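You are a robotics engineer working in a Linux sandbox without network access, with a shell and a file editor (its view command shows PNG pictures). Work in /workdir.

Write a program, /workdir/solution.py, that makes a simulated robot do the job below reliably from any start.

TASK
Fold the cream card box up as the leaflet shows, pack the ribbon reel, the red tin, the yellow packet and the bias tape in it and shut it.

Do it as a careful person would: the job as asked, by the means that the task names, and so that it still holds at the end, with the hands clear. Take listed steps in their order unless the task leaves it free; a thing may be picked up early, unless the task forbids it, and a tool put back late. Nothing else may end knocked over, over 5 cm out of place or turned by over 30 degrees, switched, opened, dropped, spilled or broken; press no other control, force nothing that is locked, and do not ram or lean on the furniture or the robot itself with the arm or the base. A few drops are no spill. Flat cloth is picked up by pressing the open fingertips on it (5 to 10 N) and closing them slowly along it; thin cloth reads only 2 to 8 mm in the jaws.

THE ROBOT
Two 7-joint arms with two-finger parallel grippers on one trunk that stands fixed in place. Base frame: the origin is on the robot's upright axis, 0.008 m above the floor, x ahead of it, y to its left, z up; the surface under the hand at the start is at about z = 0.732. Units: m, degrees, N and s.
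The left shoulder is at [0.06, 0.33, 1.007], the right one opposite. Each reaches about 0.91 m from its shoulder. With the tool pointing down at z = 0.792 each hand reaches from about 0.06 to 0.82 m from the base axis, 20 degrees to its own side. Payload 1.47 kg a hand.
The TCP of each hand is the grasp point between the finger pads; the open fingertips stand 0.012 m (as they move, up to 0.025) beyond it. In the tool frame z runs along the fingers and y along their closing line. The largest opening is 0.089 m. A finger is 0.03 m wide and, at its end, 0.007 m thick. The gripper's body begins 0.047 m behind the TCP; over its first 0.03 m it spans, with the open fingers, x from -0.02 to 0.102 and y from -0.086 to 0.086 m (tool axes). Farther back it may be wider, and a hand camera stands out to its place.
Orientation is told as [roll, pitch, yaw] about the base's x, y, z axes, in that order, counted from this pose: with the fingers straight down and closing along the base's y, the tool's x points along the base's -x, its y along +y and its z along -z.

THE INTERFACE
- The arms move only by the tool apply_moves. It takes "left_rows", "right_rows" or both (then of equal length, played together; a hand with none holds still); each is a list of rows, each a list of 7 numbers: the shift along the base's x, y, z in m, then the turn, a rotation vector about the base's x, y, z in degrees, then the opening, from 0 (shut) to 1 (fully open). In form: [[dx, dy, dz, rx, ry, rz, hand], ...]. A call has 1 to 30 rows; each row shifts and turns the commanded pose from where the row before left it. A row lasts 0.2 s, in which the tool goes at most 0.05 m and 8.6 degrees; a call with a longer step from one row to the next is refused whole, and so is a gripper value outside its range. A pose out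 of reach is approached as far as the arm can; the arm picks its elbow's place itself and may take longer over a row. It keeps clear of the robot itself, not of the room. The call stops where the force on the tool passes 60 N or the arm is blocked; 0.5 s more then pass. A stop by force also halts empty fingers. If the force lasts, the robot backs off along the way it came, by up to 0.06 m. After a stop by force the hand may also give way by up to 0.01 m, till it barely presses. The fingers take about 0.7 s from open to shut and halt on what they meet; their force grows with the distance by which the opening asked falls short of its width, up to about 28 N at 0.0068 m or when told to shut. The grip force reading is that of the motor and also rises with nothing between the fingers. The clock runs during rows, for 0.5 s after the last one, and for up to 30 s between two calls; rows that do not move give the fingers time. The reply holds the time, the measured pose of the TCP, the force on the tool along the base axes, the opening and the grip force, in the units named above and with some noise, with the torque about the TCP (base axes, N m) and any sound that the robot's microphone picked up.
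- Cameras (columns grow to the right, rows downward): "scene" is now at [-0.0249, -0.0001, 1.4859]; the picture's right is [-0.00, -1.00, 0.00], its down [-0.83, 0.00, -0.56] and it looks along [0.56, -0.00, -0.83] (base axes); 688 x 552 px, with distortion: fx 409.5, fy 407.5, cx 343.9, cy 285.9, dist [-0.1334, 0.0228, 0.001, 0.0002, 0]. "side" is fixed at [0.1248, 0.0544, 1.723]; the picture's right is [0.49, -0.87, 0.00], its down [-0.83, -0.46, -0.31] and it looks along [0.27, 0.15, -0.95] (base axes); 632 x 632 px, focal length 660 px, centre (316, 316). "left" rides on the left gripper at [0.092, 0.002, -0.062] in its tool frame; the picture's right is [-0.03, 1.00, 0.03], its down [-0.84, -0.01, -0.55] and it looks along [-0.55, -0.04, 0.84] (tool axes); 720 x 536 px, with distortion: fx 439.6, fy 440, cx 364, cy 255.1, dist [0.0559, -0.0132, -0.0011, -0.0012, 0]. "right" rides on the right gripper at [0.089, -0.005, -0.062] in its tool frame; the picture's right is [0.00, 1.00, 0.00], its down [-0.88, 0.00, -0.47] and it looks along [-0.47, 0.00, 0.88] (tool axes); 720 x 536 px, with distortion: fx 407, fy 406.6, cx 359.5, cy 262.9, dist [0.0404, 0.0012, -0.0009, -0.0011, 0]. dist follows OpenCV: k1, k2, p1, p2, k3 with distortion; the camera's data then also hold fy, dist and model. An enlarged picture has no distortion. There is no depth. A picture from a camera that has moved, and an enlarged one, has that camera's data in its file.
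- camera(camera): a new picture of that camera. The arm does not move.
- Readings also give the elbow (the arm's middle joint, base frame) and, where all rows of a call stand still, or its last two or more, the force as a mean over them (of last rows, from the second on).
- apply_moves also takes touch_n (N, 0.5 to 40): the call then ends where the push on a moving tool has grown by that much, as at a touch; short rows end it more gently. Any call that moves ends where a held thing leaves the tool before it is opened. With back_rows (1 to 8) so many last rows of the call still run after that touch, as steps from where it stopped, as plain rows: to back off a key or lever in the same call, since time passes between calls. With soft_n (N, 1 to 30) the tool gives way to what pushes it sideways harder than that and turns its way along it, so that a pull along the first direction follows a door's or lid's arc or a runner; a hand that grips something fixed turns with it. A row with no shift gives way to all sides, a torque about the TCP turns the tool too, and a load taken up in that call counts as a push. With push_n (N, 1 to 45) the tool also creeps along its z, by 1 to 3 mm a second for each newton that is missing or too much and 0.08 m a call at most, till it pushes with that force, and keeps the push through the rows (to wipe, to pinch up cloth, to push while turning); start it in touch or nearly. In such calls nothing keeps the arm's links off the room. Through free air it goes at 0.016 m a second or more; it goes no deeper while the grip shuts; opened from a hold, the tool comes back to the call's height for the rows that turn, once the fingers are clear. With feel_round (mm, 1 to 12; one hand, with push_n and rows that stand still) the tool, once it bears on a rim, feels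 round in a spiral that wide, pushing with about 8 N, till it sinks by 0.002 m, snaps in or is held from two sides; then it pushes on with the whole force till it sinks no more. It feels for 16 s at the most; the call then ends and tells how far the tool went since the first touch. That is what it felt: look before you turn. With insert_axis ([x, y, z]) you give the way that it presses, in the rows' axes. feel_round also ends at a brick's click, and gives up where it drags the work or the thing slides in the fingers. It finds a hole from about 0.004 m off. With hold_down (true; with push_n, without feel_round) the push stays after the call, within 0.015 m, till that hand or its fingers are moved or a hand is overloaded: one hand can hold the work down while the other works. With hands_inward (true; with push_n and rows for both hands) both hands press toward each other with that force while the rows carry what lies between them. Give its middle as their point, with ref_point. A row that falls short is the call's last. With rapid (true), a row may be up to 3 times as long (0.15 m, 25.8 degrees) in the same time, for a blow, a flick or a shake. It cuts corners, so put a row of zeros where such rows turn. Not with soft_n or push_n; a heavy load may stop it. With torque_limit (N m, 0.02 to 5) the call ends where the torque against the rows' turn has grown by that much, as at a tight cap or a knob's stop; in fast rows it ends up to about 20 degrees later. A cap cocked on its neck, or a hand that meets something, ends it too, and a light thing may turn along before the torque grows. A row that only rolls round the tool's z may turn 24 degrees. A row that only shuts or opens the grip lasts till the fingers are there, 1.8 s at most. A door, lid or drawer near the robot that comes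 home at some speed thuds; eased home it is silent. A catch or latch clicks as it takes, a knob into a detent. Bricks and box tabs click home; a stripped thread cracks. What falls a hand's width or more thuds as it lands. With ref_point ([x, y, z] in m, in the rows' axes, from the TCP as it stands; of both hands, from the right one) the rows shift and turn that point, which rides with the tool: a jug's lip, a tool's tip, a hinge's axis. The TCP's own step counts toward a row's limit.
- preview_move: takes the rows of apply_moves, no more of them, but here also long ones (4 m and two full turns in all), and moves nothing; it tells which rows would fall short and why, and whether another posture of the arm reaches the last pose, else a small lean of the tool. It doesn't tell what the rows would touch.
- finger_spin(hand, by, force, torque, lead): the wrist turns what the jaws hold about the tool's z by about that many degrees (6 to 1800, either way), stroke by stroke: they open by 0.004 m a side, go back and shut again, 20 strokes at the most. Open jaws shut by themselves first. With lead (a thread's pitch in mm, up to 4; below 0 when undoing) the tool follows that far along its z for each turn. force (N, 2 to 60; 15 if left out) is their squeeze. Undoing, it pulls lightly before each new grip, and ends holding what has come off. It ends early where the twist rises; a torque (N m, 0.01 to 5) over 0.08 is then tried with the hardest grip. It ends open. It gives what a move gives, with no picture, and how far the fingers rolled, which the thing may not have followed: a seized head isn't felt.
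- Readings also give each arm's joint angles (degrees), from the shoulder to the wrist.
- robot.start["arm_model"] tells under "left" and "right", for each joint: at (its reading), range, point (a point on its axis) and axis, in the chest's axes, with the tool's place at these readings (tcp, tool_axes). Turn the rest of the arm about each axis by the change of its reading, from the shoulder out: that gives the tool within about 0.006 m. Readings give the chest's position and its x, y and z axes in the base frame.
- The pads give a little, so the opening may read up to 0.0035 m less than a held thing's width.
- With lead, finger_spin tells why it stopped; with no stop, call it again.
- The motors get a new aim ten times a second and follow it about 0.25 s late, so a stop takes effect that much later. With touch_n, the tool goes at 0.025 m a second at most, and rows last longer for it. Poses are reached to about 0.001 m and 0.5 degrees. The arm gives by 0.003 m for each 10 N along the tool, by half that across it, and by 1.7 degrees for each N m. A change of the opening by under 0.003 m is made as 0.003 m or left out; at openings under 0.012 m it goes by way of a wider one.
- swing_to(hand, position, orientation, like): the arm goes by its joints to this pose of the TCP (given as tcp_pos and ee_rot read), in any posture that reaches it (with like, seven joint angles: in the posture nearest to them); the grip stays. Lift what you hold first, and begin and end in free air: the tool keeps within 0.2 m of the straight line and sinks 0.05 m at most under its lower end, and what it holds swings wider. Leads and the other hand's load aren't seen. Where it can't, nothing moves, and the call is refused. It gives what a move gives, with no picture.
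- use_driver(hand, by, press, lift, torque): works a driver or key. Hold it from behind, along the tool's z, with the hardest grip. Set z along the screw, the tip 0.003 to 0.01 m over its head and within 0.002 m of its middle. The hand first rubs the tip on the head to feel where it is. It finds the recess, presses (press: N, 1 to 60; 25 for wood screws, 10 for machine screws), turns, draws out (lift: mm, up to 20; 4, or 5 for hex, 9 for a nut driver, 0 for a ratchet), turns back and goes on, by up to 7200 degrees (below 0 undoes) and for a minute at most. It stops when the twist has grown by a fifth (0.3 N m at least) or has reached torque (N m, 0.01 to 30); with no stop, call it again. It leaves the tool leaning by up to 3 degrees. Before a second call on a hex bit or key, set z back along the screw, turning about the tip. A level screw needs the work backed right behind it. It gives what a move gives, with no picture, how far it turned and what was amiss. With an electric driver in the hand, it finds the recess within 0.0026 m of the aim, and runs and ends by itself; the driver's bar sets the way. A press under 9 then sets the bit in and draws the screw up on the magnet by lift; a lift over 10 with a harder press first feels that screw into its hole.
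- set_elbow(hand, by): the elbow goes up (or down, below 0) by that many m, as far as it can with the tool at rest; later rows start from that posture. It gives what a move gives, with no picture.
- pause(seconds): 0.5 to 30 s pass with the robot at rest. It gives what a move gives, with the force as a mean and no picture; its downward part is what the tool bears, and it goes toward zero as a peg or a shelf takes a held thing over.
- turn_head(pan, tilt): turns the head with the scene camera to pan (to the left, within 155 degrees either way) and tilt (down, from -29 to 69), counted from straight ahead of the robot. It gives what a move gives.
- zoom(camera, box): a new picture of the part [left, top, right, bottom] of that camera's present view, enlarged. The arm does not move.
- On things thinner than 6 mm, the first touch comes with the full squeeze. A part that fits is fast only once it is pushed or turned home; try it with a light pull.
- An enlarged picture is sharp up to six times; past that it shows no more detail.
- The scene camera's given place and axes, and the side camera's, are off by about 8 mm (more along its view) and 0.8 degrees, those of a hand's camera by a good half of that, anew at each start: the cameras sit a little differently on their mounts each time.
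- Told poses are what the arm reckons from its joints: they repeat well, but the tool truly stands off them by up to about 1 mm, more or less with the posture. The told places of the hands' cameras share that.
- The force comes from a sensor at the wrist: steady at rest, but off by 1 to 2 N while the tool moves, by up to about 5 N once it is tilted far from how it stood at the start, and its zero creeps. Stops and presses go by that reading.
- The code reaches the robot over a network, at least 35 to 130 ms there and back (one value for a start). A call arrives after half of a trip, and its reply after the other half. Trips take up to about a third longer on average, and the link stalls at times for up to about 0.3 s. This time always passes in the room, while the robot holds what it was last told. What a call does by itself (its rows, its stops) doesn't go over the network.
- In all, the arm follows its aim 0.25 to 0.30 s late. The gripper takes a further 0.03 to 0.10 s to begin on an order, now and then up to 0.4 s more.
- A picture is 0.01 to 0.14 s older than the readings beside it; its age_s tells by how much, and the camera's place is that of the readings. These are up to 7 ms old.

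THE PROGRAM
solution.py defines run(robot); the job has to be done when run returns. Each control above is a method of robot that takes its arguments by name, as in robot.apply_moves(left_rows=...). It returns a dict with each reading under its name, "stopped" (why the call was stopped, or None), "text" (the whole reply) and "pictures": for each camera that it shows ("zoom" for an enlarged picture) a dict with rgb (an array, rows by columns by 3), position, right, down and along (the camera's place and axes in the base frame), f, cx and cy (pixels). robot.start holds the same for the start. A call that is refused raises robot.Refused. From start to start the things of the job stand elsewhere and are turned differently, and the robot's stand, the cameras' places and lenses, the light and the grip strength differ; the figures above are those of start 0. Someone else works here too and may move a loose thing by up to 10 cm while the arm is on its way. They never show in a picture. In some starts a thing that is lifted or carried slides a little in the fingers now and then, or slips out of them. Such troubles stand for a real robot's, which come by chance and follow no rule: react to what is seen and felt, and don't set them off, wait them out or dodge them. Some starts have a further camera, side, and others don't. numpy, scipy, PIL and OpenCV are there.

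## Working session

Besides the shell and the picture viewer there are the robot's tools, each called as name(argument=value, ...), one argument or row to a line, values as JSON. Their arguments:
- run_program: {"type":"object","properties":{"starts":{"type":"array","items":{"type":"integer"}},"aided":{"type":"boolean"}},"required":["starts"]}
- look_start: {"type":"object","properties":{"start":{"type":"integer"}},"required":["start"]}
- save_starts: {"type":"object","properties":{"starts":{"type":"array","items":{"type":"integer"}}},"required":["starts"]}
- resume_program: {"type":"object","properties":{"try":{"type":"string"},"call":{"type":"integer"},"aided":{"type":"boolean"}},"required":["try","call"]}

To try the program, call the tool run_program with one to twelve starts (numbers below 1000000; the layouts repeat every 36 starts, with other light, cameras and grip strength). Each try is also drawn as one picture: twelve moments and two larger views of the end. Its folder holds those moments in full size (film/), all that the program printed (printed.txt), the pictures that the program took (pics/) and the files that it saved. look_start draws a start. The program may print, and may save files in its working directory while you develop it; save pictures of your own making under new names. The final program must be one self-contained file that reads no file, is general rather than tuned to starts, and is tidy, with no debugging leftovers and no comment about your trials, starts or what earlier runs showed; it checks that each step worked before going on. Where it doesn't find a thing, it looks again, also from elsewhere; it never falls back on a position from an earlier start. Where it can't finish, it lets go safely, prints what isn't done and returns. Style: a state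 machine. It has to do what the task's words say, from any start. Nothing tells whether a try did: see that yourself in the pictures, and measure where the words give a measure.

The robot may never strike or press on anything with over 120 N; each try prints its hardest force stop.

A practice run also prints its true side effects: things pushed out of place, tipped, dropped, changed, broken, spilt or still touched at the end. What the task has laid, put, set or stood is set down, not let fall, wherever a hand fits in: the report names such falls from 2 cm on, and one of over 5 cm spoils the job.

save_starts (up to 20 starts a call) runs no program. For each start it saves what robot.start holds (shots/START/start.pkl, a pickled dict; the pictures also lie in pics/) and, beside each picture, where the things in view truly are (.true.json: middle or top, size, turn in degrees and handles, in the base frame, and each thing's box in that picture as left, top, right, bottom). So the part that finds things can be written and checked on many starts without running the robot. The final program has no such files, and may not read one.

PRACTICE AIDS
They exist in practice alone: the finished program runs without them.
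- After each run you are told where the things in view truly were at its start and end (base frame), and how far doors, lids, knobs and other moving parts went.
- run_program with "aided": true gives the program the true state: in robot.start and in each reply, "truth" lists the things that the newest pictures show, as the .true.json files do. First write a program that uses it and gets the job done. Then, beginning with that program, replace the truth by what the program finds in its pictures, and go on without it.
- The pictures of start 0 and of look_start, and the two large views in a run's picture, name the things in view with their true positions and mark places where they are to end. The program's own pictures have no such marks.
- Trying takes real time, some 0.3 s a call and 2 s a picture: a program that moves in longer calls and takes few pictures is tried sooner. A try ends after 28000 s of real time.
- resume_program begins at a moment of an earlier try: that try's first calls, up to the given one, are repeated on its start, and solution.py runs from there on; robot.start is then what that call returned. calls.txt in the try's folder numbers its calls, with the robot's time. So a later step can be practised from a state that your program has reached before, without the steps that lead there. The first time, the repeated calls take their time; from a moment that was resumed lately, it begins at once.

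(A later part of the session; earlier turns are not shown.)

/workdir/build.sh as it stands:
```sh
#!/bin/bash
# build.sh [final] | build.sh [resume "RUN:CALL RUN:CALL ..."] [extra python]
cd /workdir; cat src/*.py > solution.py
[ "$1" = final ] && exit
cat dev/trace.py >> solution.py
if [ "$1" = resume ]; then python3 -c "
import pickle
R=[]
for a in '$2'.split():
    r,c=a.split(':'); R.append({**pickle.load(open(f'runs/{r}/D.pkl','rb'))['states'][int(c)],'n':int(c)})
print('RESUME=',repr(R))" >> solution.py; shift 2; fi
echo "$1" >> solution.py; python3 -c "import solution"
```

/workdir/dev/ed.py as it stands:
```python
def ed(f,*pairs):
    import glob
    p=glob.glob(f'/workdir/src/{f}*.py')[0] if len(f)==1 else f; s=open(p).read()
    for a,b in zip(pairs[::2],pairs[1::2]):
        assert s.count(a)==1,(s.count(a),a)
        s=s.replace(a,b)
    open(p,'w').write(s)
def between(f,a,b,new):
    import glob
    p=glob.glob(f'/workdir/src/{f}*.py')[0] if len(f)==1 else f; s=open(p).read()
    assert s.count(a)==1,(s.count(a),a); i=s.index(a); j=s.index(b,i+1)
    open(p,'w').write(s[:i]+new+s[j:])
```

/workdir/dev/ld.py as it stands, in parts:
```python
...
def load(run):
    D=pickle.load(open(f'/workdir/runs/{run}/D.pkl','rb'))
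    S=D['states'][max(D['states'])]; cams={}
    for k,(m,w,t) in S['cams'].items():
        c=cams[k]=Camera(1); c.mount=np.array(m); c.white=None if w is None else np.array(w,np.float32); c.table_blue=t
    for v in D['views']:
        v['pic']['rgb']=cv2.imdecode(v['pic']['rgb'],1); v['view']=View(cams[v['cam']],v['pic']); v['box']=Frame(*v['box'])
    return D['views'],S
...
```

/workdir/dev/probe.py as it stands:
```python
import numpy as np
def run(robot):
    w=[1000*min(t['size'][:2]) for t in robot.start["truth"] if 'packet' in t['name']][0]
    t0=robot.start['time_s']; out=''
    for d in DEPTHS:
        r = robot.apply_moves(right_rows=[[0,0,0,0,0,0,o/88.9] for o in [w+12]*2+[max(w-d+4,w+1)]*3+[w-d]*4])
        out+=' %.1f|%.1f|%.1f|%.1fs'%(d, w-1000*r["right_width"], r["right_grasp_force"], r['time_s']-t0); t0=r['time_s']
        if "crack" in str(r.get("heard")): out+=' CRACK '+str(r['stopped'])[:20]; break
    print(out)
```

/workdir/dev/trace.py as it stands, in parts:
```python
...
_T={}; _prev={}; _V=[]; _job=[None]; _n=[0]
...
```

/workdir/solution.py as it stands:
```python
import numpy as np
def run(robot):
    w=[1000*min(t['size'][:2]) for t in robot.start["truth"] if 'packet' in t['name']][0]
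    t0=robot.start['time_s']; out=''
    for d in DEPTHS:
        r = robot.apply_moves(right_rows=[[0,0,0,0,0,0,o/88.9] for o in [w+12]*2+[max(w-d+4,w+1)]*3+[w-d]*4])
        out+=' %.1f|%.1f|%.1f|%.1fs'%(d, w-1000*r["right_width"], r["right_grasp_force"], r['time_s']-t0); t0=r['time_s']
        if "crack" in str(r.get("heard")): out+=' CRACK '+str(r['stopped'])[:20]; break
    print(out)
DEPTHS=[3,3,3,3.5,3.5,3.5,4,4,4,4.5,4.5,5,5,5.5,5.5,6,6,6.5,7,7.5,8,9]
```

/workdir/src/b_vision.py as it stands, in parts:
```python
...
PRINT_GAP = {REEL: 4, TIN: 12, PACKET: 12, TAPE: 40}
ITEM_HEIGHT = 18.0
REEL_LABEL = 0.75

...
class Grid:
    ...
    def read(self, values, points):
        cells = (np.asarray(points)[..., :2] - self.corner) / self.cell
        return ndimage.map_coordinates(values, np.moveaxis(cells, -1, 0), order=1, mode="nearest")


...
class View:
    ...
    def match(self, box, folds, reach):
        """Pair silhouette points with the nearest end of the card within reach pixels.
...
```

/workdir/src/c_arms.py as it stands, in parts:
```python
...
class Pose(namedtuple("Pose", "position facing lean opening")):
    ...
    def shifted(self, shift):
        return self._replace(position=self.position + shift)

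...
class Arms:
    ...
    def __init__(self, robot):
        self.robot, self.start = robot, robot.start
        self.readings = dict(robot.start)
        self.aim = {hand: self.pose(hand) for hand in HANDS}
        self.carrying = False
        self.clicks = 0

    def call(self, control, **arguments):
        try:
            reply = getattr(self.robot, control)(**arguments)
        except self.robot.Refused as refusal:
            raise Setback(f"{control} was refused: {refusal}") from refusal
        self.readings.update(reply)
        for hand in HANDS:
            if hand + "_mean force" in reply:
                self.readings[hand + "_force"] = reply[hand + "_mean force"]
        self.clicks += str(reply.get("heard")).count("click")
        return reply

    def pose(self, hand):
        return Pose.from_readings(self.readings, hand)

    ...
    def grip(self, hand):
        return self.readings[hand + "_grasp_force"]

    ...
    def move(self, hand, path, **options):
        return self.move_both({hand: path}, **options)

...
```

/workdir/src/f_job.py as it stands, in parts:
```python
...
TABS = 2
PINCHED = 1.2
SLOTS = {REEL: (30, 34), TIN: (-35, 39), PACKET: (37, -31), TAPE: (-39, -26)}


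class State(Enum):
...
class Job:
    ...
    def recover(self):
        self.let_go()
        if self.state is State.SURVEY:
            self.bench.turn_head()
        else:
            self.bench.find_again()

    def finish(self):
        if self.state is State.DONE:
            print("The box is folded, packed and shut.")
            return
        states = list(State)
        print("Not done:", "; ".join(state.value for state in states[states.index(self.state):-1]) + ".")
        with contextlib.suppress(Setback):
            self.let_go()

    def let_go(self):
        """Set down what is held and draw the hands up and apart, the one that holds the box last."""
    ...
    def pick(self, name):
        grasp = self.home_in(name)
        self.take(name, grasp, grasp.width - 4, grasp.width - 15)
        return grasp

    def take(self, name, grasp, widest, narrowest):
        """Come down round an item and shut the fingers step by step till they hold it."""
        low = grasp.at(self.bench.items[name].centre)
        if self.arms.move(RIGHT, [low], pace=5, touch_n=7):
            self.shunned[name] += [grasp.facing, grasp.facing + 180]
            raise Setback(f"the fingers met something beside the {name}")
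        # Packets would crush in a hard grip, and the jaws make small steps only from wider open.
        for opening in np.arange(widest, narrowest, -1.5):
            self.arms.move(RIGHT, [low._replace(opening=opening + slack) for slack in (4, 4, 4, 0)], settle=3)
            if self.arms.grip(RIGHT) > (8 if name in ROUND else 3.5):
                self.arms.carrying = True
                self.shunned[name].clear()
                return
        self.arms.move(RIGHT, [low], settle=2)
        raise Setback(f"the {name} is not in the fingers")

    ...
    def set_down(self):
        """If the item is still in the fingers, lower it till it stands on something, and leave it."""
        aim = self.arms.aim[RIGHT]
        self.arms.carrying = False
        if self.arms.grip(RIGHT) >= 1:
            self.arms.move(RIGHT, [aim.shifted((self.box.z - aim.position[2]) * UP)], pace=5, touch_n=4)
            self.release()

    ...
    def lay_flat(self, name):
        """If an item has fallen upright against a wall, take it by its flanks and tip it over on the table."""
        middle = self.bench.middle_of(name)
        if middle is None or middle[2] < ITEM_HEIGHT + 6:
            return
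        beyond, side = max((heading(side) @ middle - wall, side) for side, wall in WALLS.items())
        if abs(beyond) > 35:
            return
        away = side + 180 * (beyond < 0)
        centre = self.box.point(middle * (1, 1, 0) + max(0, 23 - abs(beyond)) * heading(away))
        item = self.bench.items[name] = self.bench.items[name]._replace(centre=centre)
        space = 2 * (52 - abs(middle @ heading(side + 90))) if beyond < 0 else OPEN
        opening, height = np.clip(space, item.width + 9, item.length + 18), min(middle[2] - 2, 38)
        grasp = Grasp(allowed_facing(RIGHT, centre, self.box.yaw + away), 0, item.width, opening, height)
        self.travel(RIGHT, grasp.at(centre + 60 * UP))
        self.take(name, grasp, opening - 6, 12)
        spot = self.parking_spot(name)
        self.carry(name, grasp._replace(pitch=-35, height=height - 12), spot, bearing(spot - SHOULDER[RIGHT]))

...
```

resume_program(
  try="173_start1135",
  call=26,
  aided=true,
)

```text
start 1135: the program ran to its end; ended at 114 s after 22 calls; force stops 0; side effects: notion hooks broken; notion hooks is still touched; picture: runs/175_start1135/film.png
truly, at the start (base frame, m): cream card box middle [0.439, 0.161, 0.742], turned 6.0 degrees; ribbon reel middle [0.43, -0.151, 0.751], turned 91.0 degrees; cream card box inside top [0.439, 0.163, 0.744], turned 6.0 degrees; red tin middle [0.376, -0.062, 0.75], turned -77.0 degrees; yellow packet middle [0.511, -0.095, 0.75], turned -133.0 degrees; bias tape middle [0.622, -0.059, 0.75], turned -65.0 degrees; cream card box right side middle [0.552, 0.173, 0.742], turned to -0.0 degrees (shut 90.0, open 0.0); cream card box back wall middle [0.428, 0.269, 0.742], turned to -0.0 degrees (shut 90.0, open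 0.0); cream card box right back ear middle [0.541, 0.28, 0.742], turned to 0.0 degrees (shut 90.0, open 0.0); cream card box front wall middle [0.451, 0.053, 0.742], turned to -0.0 degrees (shut 90.0, open 0.0); cream card box left side middle [0.327, 0.15, 0.742], turned to -0.0 degrees (shut 90.0, open 0.0); cream card box right front ear middle [0.563, 0.066, 0.742], turned to -0.0 degrees (shut 90.0, open 0.0); cream card box wall top middle [0.454, 0.024, 0.742], turned to -0.0 degrees (shut 90.0, open 0.0); cream card box left back ear middle [0.316, 0.257, 0.742], turned to 0.0 degrees (shut 90.0, open 0.0); cream card box inner wall middle [0.457, -0.005, 0.742], turned to -0.0 degrees (shut 90.0, open 0.0); cream card box left front ear middle [0.338, 0.043, 0.742], turned to -0.0 degrees (shut 90.0, open 0.0)
truly, at the end (base frame, m): cream card box middle [0.44, 0.161, 0.743], turned 6.0 degrees; ribbon reel middle [0.43, -0.151, 0.751], turned 91.0 degrees; cream card box inside top [0.439, 0.163, 0.744], turned 6.0 degrees; red tin middle [0.376, -0.062, 0.75], turned -77.0 degrees; yellow packet middle [0.512, -0.095, 0.75], turned -133.0 degrees; bias tape middle [0.622, -0.059, 0.75], turned -65.0 degrees; cream card box inner wall middle [0.457, -0.006, 0.743], turned to -0.0 degrees (shut 90.0, open 0.0); cream card box wall top middle [0.454, 0.024, 0.743], turned to -0.0 degrees (shut 90.0, open 0.0); cream card box front wall middle [0.451, 0.053, 0.743], turned to 0.0 degrees (shut 90.0, open 0.0); cream card box right front ear middle [0.563, 0.066, 0.743], turned to 0.0 degrees (shut 90.0, open 0.0); cream card box back wall middle [0.428, 0.269, 0.743], turned to 0.0 degrees (shut 90.0, open 0.0); cream card box left front ear middle [0.338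, 0.043, 0.743], turned to 0.0 degrees (shut 90.0, open 0.0); cream card box lid middle [0.418, 0.371, 0.743], turned to -0.0 degrees (shut 90.0, open 0.0); cream card box left back ear middle [0.316, 0.257, 0.743], turned to 0.0 degrees (shut 90.0, open 0.0); cream card box left lid wing middle [0.316, 0.364, 0.743], turned to 0.0 degrees (shut 90.0, open 0.0); cream card box right back ear middle [0.541, 0.28, 0.743], turned to 0.0 degrees (shut 90.0, open 0.0)
truly, parts that move: cream card box right side turns from 90 (shut) to 0 (open) degrees: -0 at the start, -0 to -0 on the way, 0 at the end; cream card box back wall turns from 90 (shut) to 0 (open) degrees: -0 at the start, -0 to -0 on the way, 0 at the end; cream card box right back ear turns from 90 (shut) to 0 (open) degrees: 0 at the start, 0 to 0 on the way, 0 at the end; cream card box front wall turns from 90 (shut) to 0 (open) degrees: -0 at the start, -0 to -0 on the way, 0 at the end; cream card box left side turns from 90 (shut) to 0 (open) degrees: -0 at the start, -0 to -0 on the way, 0 at the end; cream card box right front ear turns from 90 (shut) to 0 (open) degrees: -0 at the start, -0 to -0 on the way, 0 at the end; cream card box wall top turns from 90 (shut) to 0 (open) degrees: -0 at the start, -0 to -0 on the way, -0 at the end; cream card box left back ear turns from 90 (shut) to 0 (open) degrees: 0 at the start, 0 to 0 on the way, 0 at the end
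 3.0|1.0|4.7|2.7s 3.0|1.0|5.7|2.8s 3.0|1.0|5.1|2.8s 3.5|1.0|9.4|2.9s 3.5|1.0|7.6|3.0s 3.5|1.0|8.2|3.0s 4.0|1.0|9.0|3.2s 4.0|1.4|9.4|2.7s 4.0|1.4|9.6|3.0s 4.5|1.4|10.2|3.0s 4.5|1.4|10.9|3.1s 5.0|2.1|11.1|3.0s 5.0|2.1|9.4|3.0s 5.5|2.1|10.4|3.1s 5.5|2.1|10.2|2.9s 6.0|2.9|11.1|3.0s 6.0|2.9|11.2|3.0s 6.5|2.9|10.3|2.9s 7.0|3.7|12.4|3.0s 7.5|4.0|12.3|3.0s 8.0|4.0|12.8|3.0s 9.0|5.2|14.2|2.9s CRACK None
```

resume_program(
  try="173_start1146",
  call=27,
  aided=true,
)

```text
start 1146: the program ran to its end; ended at 100 s after 16 calls; force stops 0; side effects: notion hooks broken; notion hooks is still touched; picture: runs/176_start1146/film.png
truly, at the start (base frame, m): cream card box middle [0.515, 0.163, 0.738], turned 31.0 degrees; ribbon reel middle [0.65, -0.173, 0.746], turned 179.0 degrees; cream card box inside top [0.514, 0.164, 0.739], turned 31.0 degrees; red tin middle [0.511, -0.152, 0.745], turned 54.0 degrees; yellow packet middle [0.583, -0.066, 0.745], turned -35.0 degrees; bias tape middle [0.725, -0.116, 0.745], turned -21.0 degrees; cream card box left back ear middle [0.363, 0.195, 0.738], turned to 0.0 degrees (shut 90.0, open 0.0); cream card box back wall middle [0.459, 0.255, 0.738], turned to -0.0 degrees (shut 90.0, open 0.0); cream card box left side middle [0.419, 0.103, 0.738], turned to -0.0 degrees (shut 90.0, open 0.0); cream card box left lid wing middle [0.316, 0.292, 0.738], turned to 0.0 degrees (shut 90.0, open 0.0); cream card box lid middle [0.405, 0.343, 0.738], turned to 0.0 degrees (shut 90.0, open 0.0); cream card box left front ear middle [0.475, 0.012, 0.738], turned to -0.0 degrees (shut 90.0, open 0.0); cream card box right back ear middle [0.555, 0.313, 0.738], turned to 0.0 degrees (shut 90.0, open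 0.0); cream card box right side middle [0.612, 0.222, 0.738], turned to -0.0 degrees (shut 90.0, open 0.0); cream card box front wall middle [0.572, 0.07, 0.738], turned to -0.0 degrees (shut 90.0, open 0.0); cream card box right lid wing middle [0.49, 0.399, 0.738], turned to 0.0 degrees (shut 90.0, open 0.0)
truly, at the end (base frame, m): cream card box middle [0.516, 0.163, 0.738], turned 31.0 degrees; ribbon reel middle [0.65, -0.173, 0.746], turned 179.0 degrees; cream card box inside top [0.515, 0.164, 0.739], turned 31.0 degrees; red tin middle [0.511, -0.152, 0.745], turned 54.0 degrees; yellow packet middle [0.584, -0.066, 0.745], turned -35.0 degrees; bias tape middle [0.725, -0.116, 0.745], turned -21.0 degrees; cream card box inner wall middle [0.603, 0.02, 0.738], turned to -0.0 degrees (shut 90.0, open 0.0); cream card box wall top middle [0.588, 0.045, 0.738], turned to -0.0 degrees (shut 90.0, open 0.0); cream card box left front ear middle [0.476, 0.012, 0.738], turned to 0.0 degrees (shut 90.0, open 0.0); cream card box front wall middle [0.572, 0.07, 0.738], turned to 0.0 degrees (shut 90.0, open 0.0); cream card box back wall middle [0.459, 0.255, 0.738], turned to -0.0 degrees (shut 90.0, open 0.0); cream card box right front ear middle [0.668, 0.13, 0.738], turned to 0.0 degrees (shut 90.0, open 0.0); cream card box lid middle [0.405, 0.343, 0.738], turned to 0.0 degrees (shut 90.0, open 0.0); cream card box left back ear middle [0.363, 0.195, 0.738], turned to 0.0 degrees (shut 90.0, open 0.0); cream card box left side middle [0.419, 0.104, 0.738], turned to 0.0 degrees (shut 90.0, open 0.0); cream card box left lid wing middle [0.316, 0.292, 0.738], turned to 0.0 degrees (shut 90.0, open 0.0)
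truly, parts that move: cream card box left back ear turns from 90 (shut) to 0 (open) degrees: 0 at the start, 0 to 0 on the way, 0 at the end; cream card box back wall turns from 90 (shut) to 0 (open) degrees: -0 at the start, -0 to -0 on the way, -0 at the end; cream card box left side turns from 90 (shut) to 0 (open) degrees: -0 at the start, -0 to -0 on the way, 0 at the end; cream card box left lid wing turns from 90 (shut) to 0 (open) degrees: 0 at the start, 0 to 0 on the way, 0 at the end; cream card box lid turns from 90 (shut) to 0 (open) degrees: 0 at the start, 0 to 0 on the way, 0 at the end; cream card box left front ear turns from 90 (shut) to 0 (open) degrees: -0 at the start, -0 to -0 on the way, 0 at the end; cream card box right back ear turns from 90 (shut) to 0 (open) degrees: 0 at the start, 0 to 0 on the way, 0 at the end; cream card box right side turns from 90 (shut) to 0 (open) degrees: -0 at the start, -0 to -0 on the way, 0 at the end
 3.0|0.6|4.8|2.8s 3.0|1.0|5.2|2.8s 3.0|1.0|5.5|2.9s 3.5|1.4|4.6|3.0s 3.5|1.4|4.8|3.1s 3.5|1.7|5.7|3.0s 4.0|1.7|5.0|3.1s 4.0|1.7|5.2|3.0s 4.0|1.7|5.4|3.5s 4.5|2.1|5.5|3.0s 4.5|2.1|5.2|3.1s 5.0|3.1|6.5|3.0s 5.0|3.1|5.8|3.0s 5.5|3.1|5.6|3.1s 5.5|3.1|6.3|3.1s 6.0|3.5|6.4|3.0s CRACK None
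```

```bash
cd /workdir; cat > dev/wstat.py <<'E'
import glob,re,pickle,os,numpy as np
out=[]
for f in sorted(glob.glob('runs/1[0-7]*/log.txt')):
    d=os.path.dirname(f)
    if not os.path.exists(d+'/D.pkl'): continue
    L=open(f).read().split('\n')
    try: V=pickle.load(open(d+'/D.pkl','rb'))['views']
    except Exception: continue
    T=[v['truth'].get('yellow packet') for v in V if v['truth'].get('yellow packet')]
    if not T: continue
    w,l=sorted(1000*np.array(T[0]['size'][:2]))
    for i,x in enumerate(L):
        m=re.match(r'\d+ (pick|take|_crush):\d+ +r\(([-\d.]+),([-\d.]+),.*?\) w([\d.]+)',x)
        p=re.search(r'packet\((-?\d+),(-?\d+)\|(\d+)x(\d+)',L[i-1])
        if m and p and np.hypot(float(m[2])-int(p[1]),float(m[3])-int(p[2]))<15:
            o=float(m[4]); c=[(abs(o-g-int(p[k])),o-g,t,k) for g in(24,16,10) for k,t in((4,w),(3,l))]
            e,s,t,k=min(c)
            if e>1: s,t,k=int(p[3]),l,3
            n=re.search(r'w([\d.]+) F\S+( g[\d.]+)?',L[i+1])
            out.append((round(s-t,1),'len' if k==3 else 'wid',d[5:],n and n[1],n and n[2]))
for kind in('wid','len'):
    e=np.array([o[0] for o in out if o[1]==kind])
    if len(e): print(kind,len(e),np.percentile(e,[0,5,25,50,75,95,100]),e.std())
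out.sort(); print(out[:8]); print(out[-8:])
E
python3 dev/wstat.py
```

```text
wid 96 [0.3   0.6   0.975 1.7   1.8   2.45  6.8  ] 0.7690625775994363
len 13 [-6.   -6.   -1.   -0.2   1.    1.28  1.7 ] 2.398594262869363
[(np.float64(-6.0), 'len', '159_start1109', '50.0', ' g2.5'), (np.float64(-6.0), 'len', '159_start1109', '56.1', ' g2.1'), (np.float64(-1.0), 'len', '113_start222', '50.1', None), (np.float64(-1.0), 'len', '156_start1101', '64.1', None), (np.float64(-1.0), 'len', '156_start1101', '64.1', None), (np.float64(-0.3), 'len', '156_start2076', '82.7', None), (np.float64(-0.2), 'len', '102_start204', '82.8', None), (np.float64(0.1), 'len', '164_start1114', None, None)]
[(np.float64(2.0), 'wid', '173_start1154', None, None), (np.float64(2.4), 'wid', '103_start202', '50.4', None), (np.float64(2.4), 'wid', '118_start228', '60.4', None), (np.float64(2.6), 'wid', '113_start232', '63.6', None), (np.float64(2.6), 'wid', '164_start1111', '33.1', ' g7.1'), (np.float64(2.7), 'wid', '113_start228', '60.7', None), (np.float64(3.0), 'wid', '135_start1040', '64.0', None), (np.float64(6.8), 'wid', '163_start1118', '40.9', None)]
```

```bash
cd /workdir && grep -n "clicks" src/*.py dev/trace.py; python3 - <<'E'
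exec(open('/workdir/dev/ed.py').read())
ed('f','''        self.take(name, grasp, grasp.width - 4, grasp.width - 15)
''','''        self.take(name, grasp, grasp.width - HALO.get(name, 0), grasp.width - 11)
''')
ed('f','''        # Packets would crush in a hard grip, and the jaws make small steps only from wider open.
        for opening in np.arange(widest, narrowest, -1.5):
            self.arms.move(RIGHT, [low._replace(opening=opening + slack) for slack in (4, 4, 4, 0)], settle=3)
            if self.arms.grip(RIGHT) > (8 if name in ROUND else 3.5):
                self.arms.carrying = True
                self.shunned[name].clear()
                return
''','''        # A deep squeeze crushes a packet, and so does a faint one: jaws that stall just short drive on hard.
        while width > narrowest:
            self.arms.move(RIGHT, [low._replace(opening=width + slack) for slack in (2, 2, 2, -SQUEEZE)], settle=3)
            if self.arms.grip(RIGHT) > (8 if name in ROUND else 3.5):
                self.arms.carrying = True
                self.shunned[name].clear()
                return
            width = min(self.arms.pose(RIGHT).opening, width - 1.5)
''')
ed('f','def take(self, name, grasp, widest, narrowest):','def take(self, name, grasp, width, narrowest):')
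ed('f','self.take(name, grasp, opening - 6, 12)','self.take(name, grasp, opening - 2, 16)')
ed('f','''PINCHED = 1.2
''','''PINCHED = 1.2
SQUEEZE = 4
''')
ed('b','''ITEM_HEIGHT = 18.0
''','''HALO = {PACKET: 1.5}
ITEM_HEIGHT = 18.0
''')
ed('c','''        self.clicks = 0
''','''        self.clicks = self.cracks = 0
''')
ed('c','''        self.clicks += str(reply.get("heard")).count("click")
''','''        self.clicks += str(reply.get("heard")).count("click")
        self.cracks += str(reply.get("heard")).count("crack")
''')
ed('f','''    def finish(self):
''','''    def finish(self):
        if self.arms.cracks:
            print("A crack was heard: something may be damaged.")
''')
E
cat > dev/grip.py <<'E'
def _grip(self):
    o_='GR'
    for k in range(5):
        name=PACKET
        try: grasp = self.pick(name)
        except Setback as s: o_+=' [%s]'%s; self.recover(); continue
        w = 1000*(min if abs(grasp.width-self.bench.items[name].width)<1 else max)(_T[name]['size'][:2])
        o_ += ' %.0f:%.1f|%.1f|%.1f%s'%(w,w-self.arms.aim[RIGHT].opening, w-self.arms.pose(RIGHT).opening, self.arms.grip(RIGHT), 'CRACK'*self.arms.cracks)
        try: self.arms.move(RIGHT,[self.arms.aim[RIGHT].shifted(15*UP)],pace=5,settle=20)
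        except Setback as s: o_+=' slip'
        o_ += '>%.1f'%self.arms.grip(RIGHT)
        self.set_down(); self.let_go()
        if k==1: self.shunned[name]+=[grasp.facing]
        if k==3: self.shunned[name]+=[grasp.facing,grasp.facing+180]
    print(o_, 'CRACK'*self.arms.cracks)
    return State.DONE
Job.place_blank=_grip
E
./build.sh "$(cat dev/grip.py)"
```

```text
src/c_arms.py:81:        self.clicks = 0
src/c_arms.py:92:        self.clicks += str(reply.get("heard")).count("click")
src/f_job.py:322:        elif self.arms.clicks < TABS:
src/f_job.py:387:            if self.arms.clicks < TABS:
src/f_job.py:392:        if self.arms.clicks < TABS:
```

run_program(
  starts=[1151,1135,1146,10,1132,1133,1134,1137,1139,1141,1142,1144],
  aided=true,
)

```text
start 1151: the program ran to its end; ended at 174 s after 92 calls; force stops 0; side effects: none; picture: runs/177_start1151/film.png
truly, at the start (base frame, m): cream card box middle [0.605, 0.188, 0.75], turned -12.0 degrees; ribbon reel middle [0.367, -0.092, 0.758], turned -85.0 degrees; cream card box inside top [0.605, 0.19, 0.751], turned -12.0 degrees; red tin middle [0.554, -0.087, 0.757], turned 169.0 degrees; yellow packet middle [0.549, -0.228, 0.757], turned 15.0 degrees; bias tape middle [0.388, 0.013, 0.757], turned -119.0 degrees; cream card box left side middle [0.494, 0.211, 0.75], turned to -0.0 degrees (shut 90.0, open 0.0); cream card box left back ear middle [0.515, 0.316, 0.75], turned to 0.0 degrees (shut 90.0, open 0.0); cream card box left front ear middle [0.473, 0.106, 0.75], turned to -0.0 degrees (shut 90.0, open 0.0); cream card box inner wall middle [0.571, 0.024, 0.75], turned to -0.0 degrees (shut 90.0, open 0.0); cream card box wall top middle [0.577, 0.053, 0.75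], turned to -0.0 degrees (shut 90.0, open 0.0); cream card box back wall middle [0.626, 0.294, 0.75], turned to -0.0 degrees (shut 90.0, open 0.0); cream card box left lid wing middle [0.547, 0.419, 0.75], turned to 0.0 degrees (shut 90.0, open 0.0); cream card box front wall middle [0.583, 0.082, 0.75], turned to -0.0 degrees (shut 90.0, open 0.0); cream card box right front ear middle [0.694, 0.06, 0.75], turned to -0.0 degrees (shut 90.0, open 0.0); cream card box lid middle [0.647, 0.395, 0.75], turned to -0.0 degrees (shut 90.0, open 0.0)
truly, at the end (base frame, m): cream card box middle [0.606, 0.188, 0.75], turned -12.0 degrees; ribbon reel middle [0.367, -0.092, 0.758], turned -85.0 degrees; cream card box inside top [0.606, 0.19, 0.752], turned -12.0 degrees; red tin middle [0.554, -0.087, 0.757], turned 169.0 degrees; yellow packet middle [0.588, -0.185, 0.757], turned 17.0 degrees; bias tape middle [0.388, 0.013, 0.757], turned -119.0 degrees; cream card box inner wall middle [0.572, 0.024, 0.75], turned to -0.0 degrees (shut 90.0, open 0.0); cream card box wall top middle [0.578, 0.052, 0.75], turned to -0.0 degrees (shut 90.0, open 0.0); cream card box front wall middle [0.584, 0.082, 0.75], turned to 0.0 degrees (shut 90.0, open 0.0); cream card box right front ear middle [0.695, 0.06, 0.75], turned to -0.0 degrees (shut 90.0, open 0.0); cream card box left lid wing middle [0.548, 0.419, 0.75], turned to 0.0 degrees (shut 90.0, open 0.0); leaflet middle [0.9, -0.018, 0.881], turned -133.0 degrees; cream card box left back ear middle [0.516, 0.316, 0.75], turned to 0.0 degrees (shut 90.0, open 0.0); cream card box left front ear middle [0.473, 0.105, 0.75], turned to -0.0 degrees (shut 90.0, open 0.0)
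truly, parts that move: cream card box left side turns from 90 (shut) to 0 (open) degrees: -0 at the start, -0 to -0 on the way, 0 at the end; cream card box left back ear turns from 90 (shut) to 0 (open) degrees: 0 at the start, 0 to 0 on the way, 0 at the end; cream card box left front ear turns from 90 (shut) to 0 (open) degrees: -0 at the start, -0 to -0 on the way, -0 at the end; cream card box inner wall turns from 90 (shut) to 0 (open) degrees: -0 at the start, -0 to -0 on the way, -0 at the end; cream card box wall top turns from 90 (shut) to 0 (open) degrees: -0 at the start, -0 to -0 on the way, -0 at the end; cream card box back wall turns from 90 (shut) to 0 (open) degrees: -0 at the start, -0 to -0 on the way, -0 at the end; cream card box left lid wing turns from 90 (shut) to 0 (open) degrees: 0 at the start, 0 to 0 on the way, 0 at the end; cream card box front wall turns from 90 (shut) to 0 (open) degrees: -0 at the start, -0 to -0 on the way, 0 at the end

start 1135: the program ran to its end; ended at 172 s after 89 calls; force stops 0; side effects: none; picture: runs/177_start1135/film.png
truly, at the start (base frame, m): cream card box middle [0.439, 0.161, 0.742], turned 6.0 degrees; ribbon reel middle [0.43, -0.151, 0.751], turned 91.0 degrees; cream card box inside top [0.439, 0.163, 0.744], turned 6.0 degrees; red tin middle [0.376, -0.062, 0.75], turned -77.0 degrees; yellow packet middle [0.511, -0.095, 0.75], turned -133.0 degrees; bias tape middle [0.622, -0.059, 0.75], turned -65.0 degrees; cream card box right side middle [0.552, 0.173, 0.742], turned to -0.0 degrees (shut 90.0, open 0.0); cream card box back wall middle [0.428, 0.269, 0.742], turned to -0.0 degrees (shut 90.0, open 0.0); cream card box right back ear middle [0.541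, 0.28, 0.742], turned to 0.0 degrees (shut 90.0, open 0.0); cream card box front wall middle [0.451, 0.053, 0.742], turned to -0.0 degrees (shut 90.0, open 0.0); cream card box left side middle [0.327, 0.15, 0.742], turned to -0.0 degrees (shut 90.0, open 0.0); cream card box right front ear middle [0.563, 0.066, 0.742], turned to -0.0 degrees (shut 90.0, open 0.0); cream card box wall top middle [0.454, 0.024, 0.742], turned to -0.0 degrees (shut 90.0, open 0.0); cream card box left back ear middle [0.316, 0.257, 0.742], turned to 0.0 degrees (shut 90.0, open 0.0); cream card box inner wall middle [0.457, -0.005, 0.742], turned to -0.0 degrees (shut 90.0, open 0.0); cream card box left front ear middle [0.338, 0.043, 0.742], turned to -0.0 degrees (shut 90.0, open 0.0)
truly, at the end (base frame, m): cream card box middle [0.44, 0.161, 0.743], turned 6.0 degrees; ribbon reel middle [0.43, -0.151, 0.751], turned 91.0 degrees; cream card box inside top [0.439, 0.163, 0.744], turned 6.0 degrees; red tin middle [0.376, -0.062, 0.75], turned -77.0 degrees; yellow packet middle [0.513, -0.097, 0.75], turned -133.0 degrees; bias tape middle [0.622, -0.059, 0.75], turned -65.0 degrees; cream card box lid middle [0.418, 0.371, 0.742], turned to 0.0 degrees (shut 90.0, open 0.0); cream card box left lid wing middle [0.316, 0.364, 0.742], turned to 0.0 degrees (shut 90.0, open 0.0); cream card box lid flap middle [0.408, 0.469, 0.742], turned to 0.0 degrees (shut 90.0, open 0.0); cream card box back wall middle [0.428, 0.269, 0.742], turned to -0.0 degrees (shut 90.0, open 0.0); cream card box right lid wing middle [0.519, 0.385, 0.742], turned to 0.0 degrees (shut 90.0, open 0.0); cream card box inner wall middle [0.457, -0.006, 0.742], turned to 0.0 degrees (shut 90.0, open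 0.0); cream card box left back ear middle [0.316, 0.257, 0.743], turned to 0.0 degrees (shut 90.0, open 0.0); cream card box wall top middle [0.454, 0.024, 0.742], turned to 0.0 degrees (shut 90.0, open 0.0); cream card box right back ear middle [0.541, 0.28, 0.743], turned to 0.0 degrees (shut 90.0, open 0.0); cream card box front wall middle [0.451, 0.053, 0.742], turned to -0.0 degrees (shut 90.0, open 0.0)
truly, parts that move: cream card box right side turns from 90 (shut) to 0 (open) degrees: -0 at the start, -0 to -0 on the way, 0 at the end; cream card box back wall turns from 90 (shut) to 0 (open) degrees: -0 at the start, -0 to -0 on the way, -0 at the end; cream card box right back ear turns from 90 (shut) to 0 (open) degrees: 0 at the start, 0 to 0 on the way, 0 at the end; cream card box front wall turns from 90 (shut) to 0 (open) degrees: -0 at the start, -0 to -0 on the way, -0 at the end; cream card box left side turns from 90 (shut) to 0 (open) degrees: -0 at the start, -0 to -0 on the way, 0 at the end; cream card box right front ear turns from 90 (shut) to 0 (open) degrees: -0 at the start, -0 to -0 on the way, -0 at the end; cream card box wall top turns from 90 (shut) to 0 (open) degrees: -0 at the start, -0 to -0 on the way, 0 at the end; cream card box left back ear turns from 90 (shut) to 0 (open) degrees: 0 at the start, 0 to 0 on the way, 0 at the end

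start 1146: the program ran to its end; ended at 175 s after 90 calls; force stops 0; side effects: notion hooks broken; picture: runs/177_start1146/film.png
truly, at the start (base frame, m): cream card box middle [0.515, 0.163, 0.738], turned 31.0 degrees; ribbon reel middle [0.65, -0.173, 0.746], turned 179.0 degrees; cream card box inside top [0.514, 0.164, 0.739], turned 31.0 degrees; red tin middle [0.511, -0.152, 0.745], turned 54.0 degrees; yellow packet middle [0.583, -0.066, 0.745], turned -35.0 degrees; bias tape middle [0.725, -0.116, 0.745], turned -21.0 degrees; cream card box left back ear middle [0.363, 0.195, 0.738], turned to 0.0 degrees (shut 90.0, open 0.0); cream card box back wall middle [0.459, 0.255, 0.738], turned to -0.0 degrees (shut 90.0, open 0.0); cream card box left side middle [0.419, 0.103, 0.738], turned to -0.0 degrees (shut 90.0, open 0.0); cream card box left lid wing middle [0.316, 0.292, 0.738], turned to 0.0 degrees (shut 90.0, open 0.0); cream card box lid middle [0.405, 0.343, 0.738], turned to 0.0 degrees (shut 90.0, open 0.0); cream card box left front ear middle [0.475, 0.012, 0.738], turned to -0.0 degrees (shut 90.0, open 0.0); cream card box right back ear middle [0.555, 0.313, 0.738], turned to 0.0 degrees (shut 90.0, open 0.0); cream card box right side middle [0.612, 0.222, 0.738], turned to -0.0 degrees (shut 90.0, open 0.0); cream card box front wall middle [0.572, 0.07, 0.738], turned to -0.0 degrees (shut 90.0, open 0.0); cream card box right lid wing middle [0.49, 0.399, 0.738], turned to 0.0 degrees (shut 90.0, open 0.0)
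truly, at the end (base frame, m): cream card box middle [0.516, 0.162, 0.738], turned 31.0 degrees; ribbon reel middle [0.65, -0.173, 0.746], turned 179.0 degrees; cream card box inside top [0.515, 0.164, 0.739], turned 31.0 degrees; red tin middle [0.511, -0.152, 0.745], turned 54.0 degrees; yellow packet middle [0.586, -0.064, 0.745], turned -35.0 degrees; bias tape middle [0.725, -0.116, 0.745], turned -21.0 degrees; cream card box lid middle [0.406, 0.342, 0.738], turned to -0.0 degrees (shut 90.0, open 0.0); cream card box left lid wing middle [0.317, 0.292, 0.738], turned to 0.0 degrees (shut 90.0, open 0.0); cream card box lid flap middle [0.354, 0.426, 0.738], turned to 0.0 degrees (shut 90.0, open 0.0); cream card box inner wall middle [0.603, 0.019, 0.738], turned to -0.0 degrees (shut 90.0, open 0.0); cream card box back wall middle [0.459, 0.254, 0.738], turned to 0.0 degrees (shut 90.0, open 0.0); cream card box right lid wing middle [0.491, 0.399, 0.738], turned to 0.0 degrees (shut 90.0, open 0.0); cream card box wall top middle [0.588, 0.044, 0.738], turned to -0.0 degrees (shut 90.0, open 0.0); cream card box left back ear middle [0.363, 0.195, 0.738], turned to 0.0 degrees (shut 90.0, open 0.0); cream card box left front ear middle [0.476, 0.011, 0.738], turned to 0.0 degrees (shut 90.0, open 0.0); cream card box front wall middle [0.572, 0.07, 0.738], turned to 0.0 degrees (shut 90.0, open 0.0)
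truly, parts that move: cream card box left back ear turns from 90 (shut) to 0 (open) degrees: 0 at the start, 0 to 0 on the way, 0 at the end; cream card box back wall turns from 90 (shut) to 0 (open) degrees: -0 at the start, -0 to -0 on the way, 0 at the end; cream card box left side turns from 90 (shut) to 0 (open) degrees: -0 at the start, -0 to -0 on the way, 0 at the end; cream card box left lid wing turns from 90 (shut) to 0 (open) degrees: 0 at the start, 0 to 0 on the way, 0 at the end; cream card box lid turns from 90 (shut) to 0 (open) degrees: 0 at the start, 0 to 0 on the way, -0 at the end; cream card box left front ear turns from 90 (shut) to 0 (open) degrees: -0 at the start, -0 to -0 on the way, 0 at the end; cream card box right back ear turns from 90 (shut) to 0 (open) degrees: 0 at the start, 0 to 0 on the way, 0 at the end; cream card box right side turns from 90 (shut) to 0 (open) degrees: -0 at the start, -0 to -0 on the way, 0 at the end

start 10: the program ran to its end; ended at 175 s after 89 calls; force stops 0; side effects: none; picture: runs/177_start10/film.png
truly, at the start (base frame, m): cream card box middle [0.545, 0.136, 0.747], turned 18.0 degrees; ribbon reel middle [0.525, -0.153, 0.756], turned -79.0 degrees; cream card box inside top [0.545, 0.137, 0.748], turned 18.0 degrees; red tin middle [0.72, -0.007, 0.754], turned 127.0 degrees; yellow packet middle [0.461, -0.083, 0.754], turned 128.0 degrees; bias tape middle [0.592, -0.175, 0.755], turned -145.0 degrees; cream card box left side middle [0.438, 0.1, 0.747], turned to -0.0 degrees (shut 90.0, open 0.0); cream card box left back ear middle [0.404, 0.202, 0.747], turned to 0.0 degrees (shut 90.0, open 0.0); cream card box left front ear middle [0.472, -0.002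, 0.747], turned to -0.0 degrees (shut 90.0, open 0.0); cream card box inner wall middle [0.598, -0.023, 0.747], turned to -0.0 degrees (shut 90.0, open 0.0); cream card box back wall middle [0.511, 0.238, 0.747], turned to -0.0 degrees (shut 90.0, open 0.0); cream card box wall top middle [0.589, 0.005, 0.747], turned to -0.0 degrees (shut 90.0, open 0.0); cream card box left lid wing middle [0.381, 0.307, 0.747], turned to 0.0 degrees (shut 90.0, open 0.0); cream card box front wall middle [0.58, 0.033, 0.747], turned to -0.0 degrees (shut 90.0, open 0.0); cream card box lid middle [0.479, 0.336, 0.747], turned to 0.0 degrees (shut 90.0, open 0.0); cream card box right side middle [0.653, 0.171, 0.747], turned to -0.0 degrees (shut 90.0, open 0.0)
truly, at the end (base frame, m): cream card box middle [0.546, 0.136, 0.747], turned 18.0 degrees; ribbon reel middle [0.525, -0.153, 0.756], turned -79.0 degrees; cream card box inside top [0.545, 0.137, 0.748], turned 18.0 degrees; red tin middle [0.72, -0.007, 0.754], turned 127.0 degrees; yellow packet middle [0.462, -0.081, 0.754], turned 129.0 degrees; bias tape middle [0.592, -0.175, 0.755], turned -145.0 degrees; cream card box lid middle [0.479, 0.336, 0.747], turned to -0.0 degrees (shut 90.0, open 0.0); cream card box lid flap middle [0.448, 0.429, 0.747], turned to 0.0 degrees (shut 90.0, open 0.0); cream card box left lid wing middle [0.381, 0.307, 0.747], turned to 0.0 degrees (shut 90.0, open 0.0); cream card box left front ear middle [0.472, -0.002, 0.747], turned to -0.0 degrees (shut 90.0, open 0.0); cream card box right lid wing middle [0.575, 0.372, 0.747], turned to 0.0 degrees (shut 90.0, open 0.0); cream card box back wall middle [0.512, 0.238, 0.747], turned to 0.0 degrees (shut 90.0, open 0.0); cream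 card box inner wall middle [0.599, -0.023, 0.747], turned to -0.0 degrees (shut 90.0, open 0.0); cream card box left back ear middle [0.405, 0.202, 0.747], turned to 0.0 degrees (shut 90.0, open 0.0); cream card box wall top middle [0.589, 0.004, 0.747], turned to -0.0 degrees (shut 90.0, open 0.0); cream card box right back ear middle [0.619, 0.273, 0.747], turned to 0.0 degrees (shut 90.0, open 0.0)
truly, parts that move: cream card box left side turns from 90 (shut) to 0 (open) degrees: -0 at the start, -0 to -0 on the way, 0 at the end; cream card box left back ear turns from 90 (shut) to 0 (open) degrees: 0 at the start, 0 to 0 on the way, 0 at the end; cream card box left front ear turns from 90 (shut) to 0 (open) degrees: -0 at the start, -0 to -0 on the way, -0 at the end; cream card box inner wall turns from 90 (shut) to 0 (open) degrees: -0 at the start, -0 to -0 on the way, -0 at the end; cream card box back wall turns from 90 (shut) to 0 (open) degrees: -0 at the start, -0 to -0 on the way, 0 at the end; cream card box wall top turns from 90 (shut) to 0 (open) degrees: -0 at the start, -0 to -0 on the way, -0 at the end; cream card box left lid wing turns from 90 (shut) to 0 (open) degrees: 0 at the start, 0 to 0 on the way, 0 at the end; cream card box front wall turns from 90 (shut) to 0 (open) degrees: -0 at the start, -0 to -0 on the way, -0 at the end

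start 1132: the program ran to its end; ended at 169 s after 88 calls; force stops 0; side effects: none; picture: runs/177_start1132/film.png
truly, at the start (base frame, m): cream card box middle [0.6, 0.146, 0.744], turned -1.0 degrees; ribbon reel middle [0.738, -0.099, 0.752], turned -32.0 degrees; cream card box inside top [0.6, 0.147, 0.745], turned -1.0 degrees; red tin middle [0.524, -0.112, 0.751], turned 117.0 degrees; yellow packet middle [0.632, -0.101, 0.75], turned -152.0 degrees; bias tape middle [0.817, -0.009, 0.752], turned -76.0 degrees; cream card box left back ear middle [0.489, 0.256, 0.744], turned to 0.0 degrees (shut 90.0, open 0.0); cream card box left side middle [0.487, 0.148, 0.744], turned to -0.0 degrees (shut 90.0, open 0.0); cream card box left front ear middle [0.484, 0.041, 0.744], turned to -0.0 degrees (shut 90.0, open 0.0); cream card box left lid wing middle [0.502, 0.363, 0.744], turned to 0.0 degrees (shut 90.0, open 0.0); cream card box back wall middle [0.602, 0.254, 0.744], turned to -0.0 degrees (shut 90.0, open 0.0); cream card box lid middle [0.605, 0.357, 0.744], turned to 0.0 degrees (shut 90.0, open 0.0); cream card box front wall middle [0.597, 0.037, 0.744], turned to -0.0 degrees (shut 90.0, open 0.0); cream card box inner wall middle [0.596, -0.022, 0.744], turned to -0.0 degrees (shut 90.0, open 0.0); cream card box wall top middle [0.597, 0.007, 0.744], turned to -0.0 degrees (shut 90.0, open 0.0); cream card box right back ear middle [0.715, 0.25, 0.744], turned to 0.0 degrees (shut 90.0, open 0.0)
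truly, at the end (base frame, m): cream card box middle [0.6, 0.146, 0.744], turned -1.0 degrees; ribbon reel middle [0.738, -0.099, 0.752], turned -32.0 degrees; cream card box inside top [0.6, 0.147, 0.745], turned -1.0 degrees; red tin middle [0.524, -0.112, 0.751], turned 117.0 degrees; yellow packet middle [0.633, -0.097, 0.75], turned -153.0 degrees; bias tape middle [0.817, -0.009, 0.752], turned -76.0 degrees; cream card box lid middle [0.605, 0.357, 0.744], turned to -0.0 degrees (shut 90.0, open 0.0); cream card box left lid wing middle [0.502, 0.363, 0.744], turned to 0.0 degrees (shut 90.0, open 0.0); cream card box lid flap middle [0.607, 0.455, 0.744], turned to 0.0 degrees (shut 90.0, open 0.0); cream card box inner wall middle [0.596, -0.022, 0.744], turned to 0.0 degrees (shut 90.0, open 0.0); cream card box back wall middle [0.602, 0.254, 0.744], turned to 0.0 degrees (shut 90.0, open 0.0); cream card box wall top middle [0.597, 0.007, 0.744], turned to 0.0 degrees (shut 90.0, open 0.0); cream card box right lid wing middle [0.707, 0.358, 0.744], turned to 0.0 degrees (shut 90.0, open 0.0); cream card box left back ear middle [0.489, 0.256, 0.744], turned to 0.0 degrees (shut 90.0, open 0.0); cream card box front wall middle [0.597, 0.037, 0.744], turned to -0.0 degrees (shut 90.0, open 0.0); cream card box right front ear middle [0.71, 0.035, 0.744], turned to -0.0 degrees (shut 90.0, open 0.0)
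truly, parts that move: cream card box left back ear turns from 90 (shut) to 0 (open) degrees: 0 at the start, 0 to 0 on the way, 0 at the end; cream card box left side turns from 90 (shut) to 0 (open) degrees: -0 at the start, -0 to -0 on the way, 0 at the end; cream card box left front ear turns from 90 (shut) to 0 (open) degrees: -0 at the start, -0 to -0 on the way, -0 at the end; cream card box left lid wing turns from 90 (shut) to 0 (open) degrees: 0 at the start, 0 to 0 on the way, 0 at the end; cream card box back wall turns from 90 (shut) to 0 (open) degrees: -0 at the start, -0 to -0 on the way, 0 at the end; cream card box lid turns from 90 (shut) to 0 (open) degrees: 0 at the start, 0 to 0 on the way, -0 at the end; cream card box front wall turns from 90 (shut) to 0 (open) degrees: -0 at the start, -0 to -0 on the way, -0 at the end; cream card box inner wall turns from 90 (shut) to 0 (open) degrees: -0 at the start, -0 to -0 on the way, 0 at the end

start 1133: the program ran to its end; ended at 175 s after 91 calls; force stops 0; side effects: none; picture: runs/177_start1133/film.png
truly, at the start (base frame, m): cream card box middle [0.554, 0.186, 0.734], turned -35.0 degrees; ribbon reel middle [0.333, -0.005, 0.742], turned -14.0 degrees; cream card box inside top [0.555, 0.188, 0.735], turned -35.0 degrees; red tin middle [0.5, -0.202, 0.742], turned -4.0 degrees; yellow packet middle [0.421, -0.118, 0.74], turned 154.0 degrees; bias tape middle [0.569, -0.137, 0.741], turned -57.0 degrees; cream card box front wall middle [0.492, 0.098, 0.734], turned to -0.0 degrees (shut 90.0, open 0.0); cream card box left side middle [0.461, 0.251, 0.734], turned to -0.0 degrees (shut 90.0, open 0.0); cream card box left front ear middle [0.4, 0.163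, 0.734], turned to -0.0 degrees (shut 90.0, open 0.0); cream card box wall top middle [0.475, 0.073, 0.734], turned to -0.0 degrees (shut 90.0, open 0.0); cream card box inner wall middle [0.458, 0.049, 0.734], turned to -0.0 degrees (shut 90.0, open 0.0); cream card box back wall middle [0.616, 0.275, 0.734], turned to -0.0 degrees (shut 90.0, open 0.0); cream card box right side middle [0.647, 0.121, 0.734], turned to -0.0 degrees (shut 90.0, open 0.0); cream card box left back ear middle [0.523, 0.339, 0.734], turned to 0.0 degrees (shut 90.0, open 0.0); cream card box right front ear middle [0.585, 0.033, 0.734], turned to -0.0 degrees (shut 90.0, open 0.0); cream card box right back ear middle [0.708, 0.21, 0.734], turned to 0.0 degrees (shut 90.0, open 0.0)
truly, at the end (base frame, m): cream card box middle [0.554, 0.186, 0.734], turned -35.0 degrees; ribbon reel middle [0.333, -0.005, 0.742], turned -14.0 degrees; cream card box inside top [0.555, 0.188, 0.735], turned -35.0 degrees; red tin middle [0.5, -0.202, 0.742], turned -4.0 degrees; yellow packet middle [0.421, -0.118, 0.74], turned 153.0 degrees; bias tape middle [0.569, -0.137, 0.741], turned -57.0 degrees; cream card box lid middle [0.675, 0.359, 0.734], turned to -0.0 degrees (shut 90.0, open 0.0); cream card box left lid wing middle [0.593, 0.421, 0.734], turned to 0.0 degrees (shut 90.0, open 0.0); cream card box lid flap middle [0.731, 0.44, 0.734], turned to 0.0 degrees (shut 90.0, open 0.0); cream card box back wall middle [0.616, 0.275, 0.734], turned to 0.0 degrees (shut 90.0, open 0.0); cream card box right lid wing middle [0.761, 0.303, 0.734], turned to 0.0 degrees (shut 90.0, open 0.0); cream card box left back ear middle [0.523, 0.339, 0.734], turned to 0.0 degrees (shut 90.0, open 0.0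); cream card box right back ear middle [0.708, 0.21, 0.734], turned to 0.0 degrees (shut 90.0, open 0.0); cream card box inner wall middle [0.458, 0.049, 0.734], turned to 0.0 degrees (shut 90.0, open 0.0); cream card box wall top middle [0.475, 0.073, 0.734], turned to 0.0 degrees (shut 90.0, open 0.0); cream card box right front ear middle [0.585, 0.033, 0.734], turned to -0.0 degrees (shut 90.0, open 0.0)
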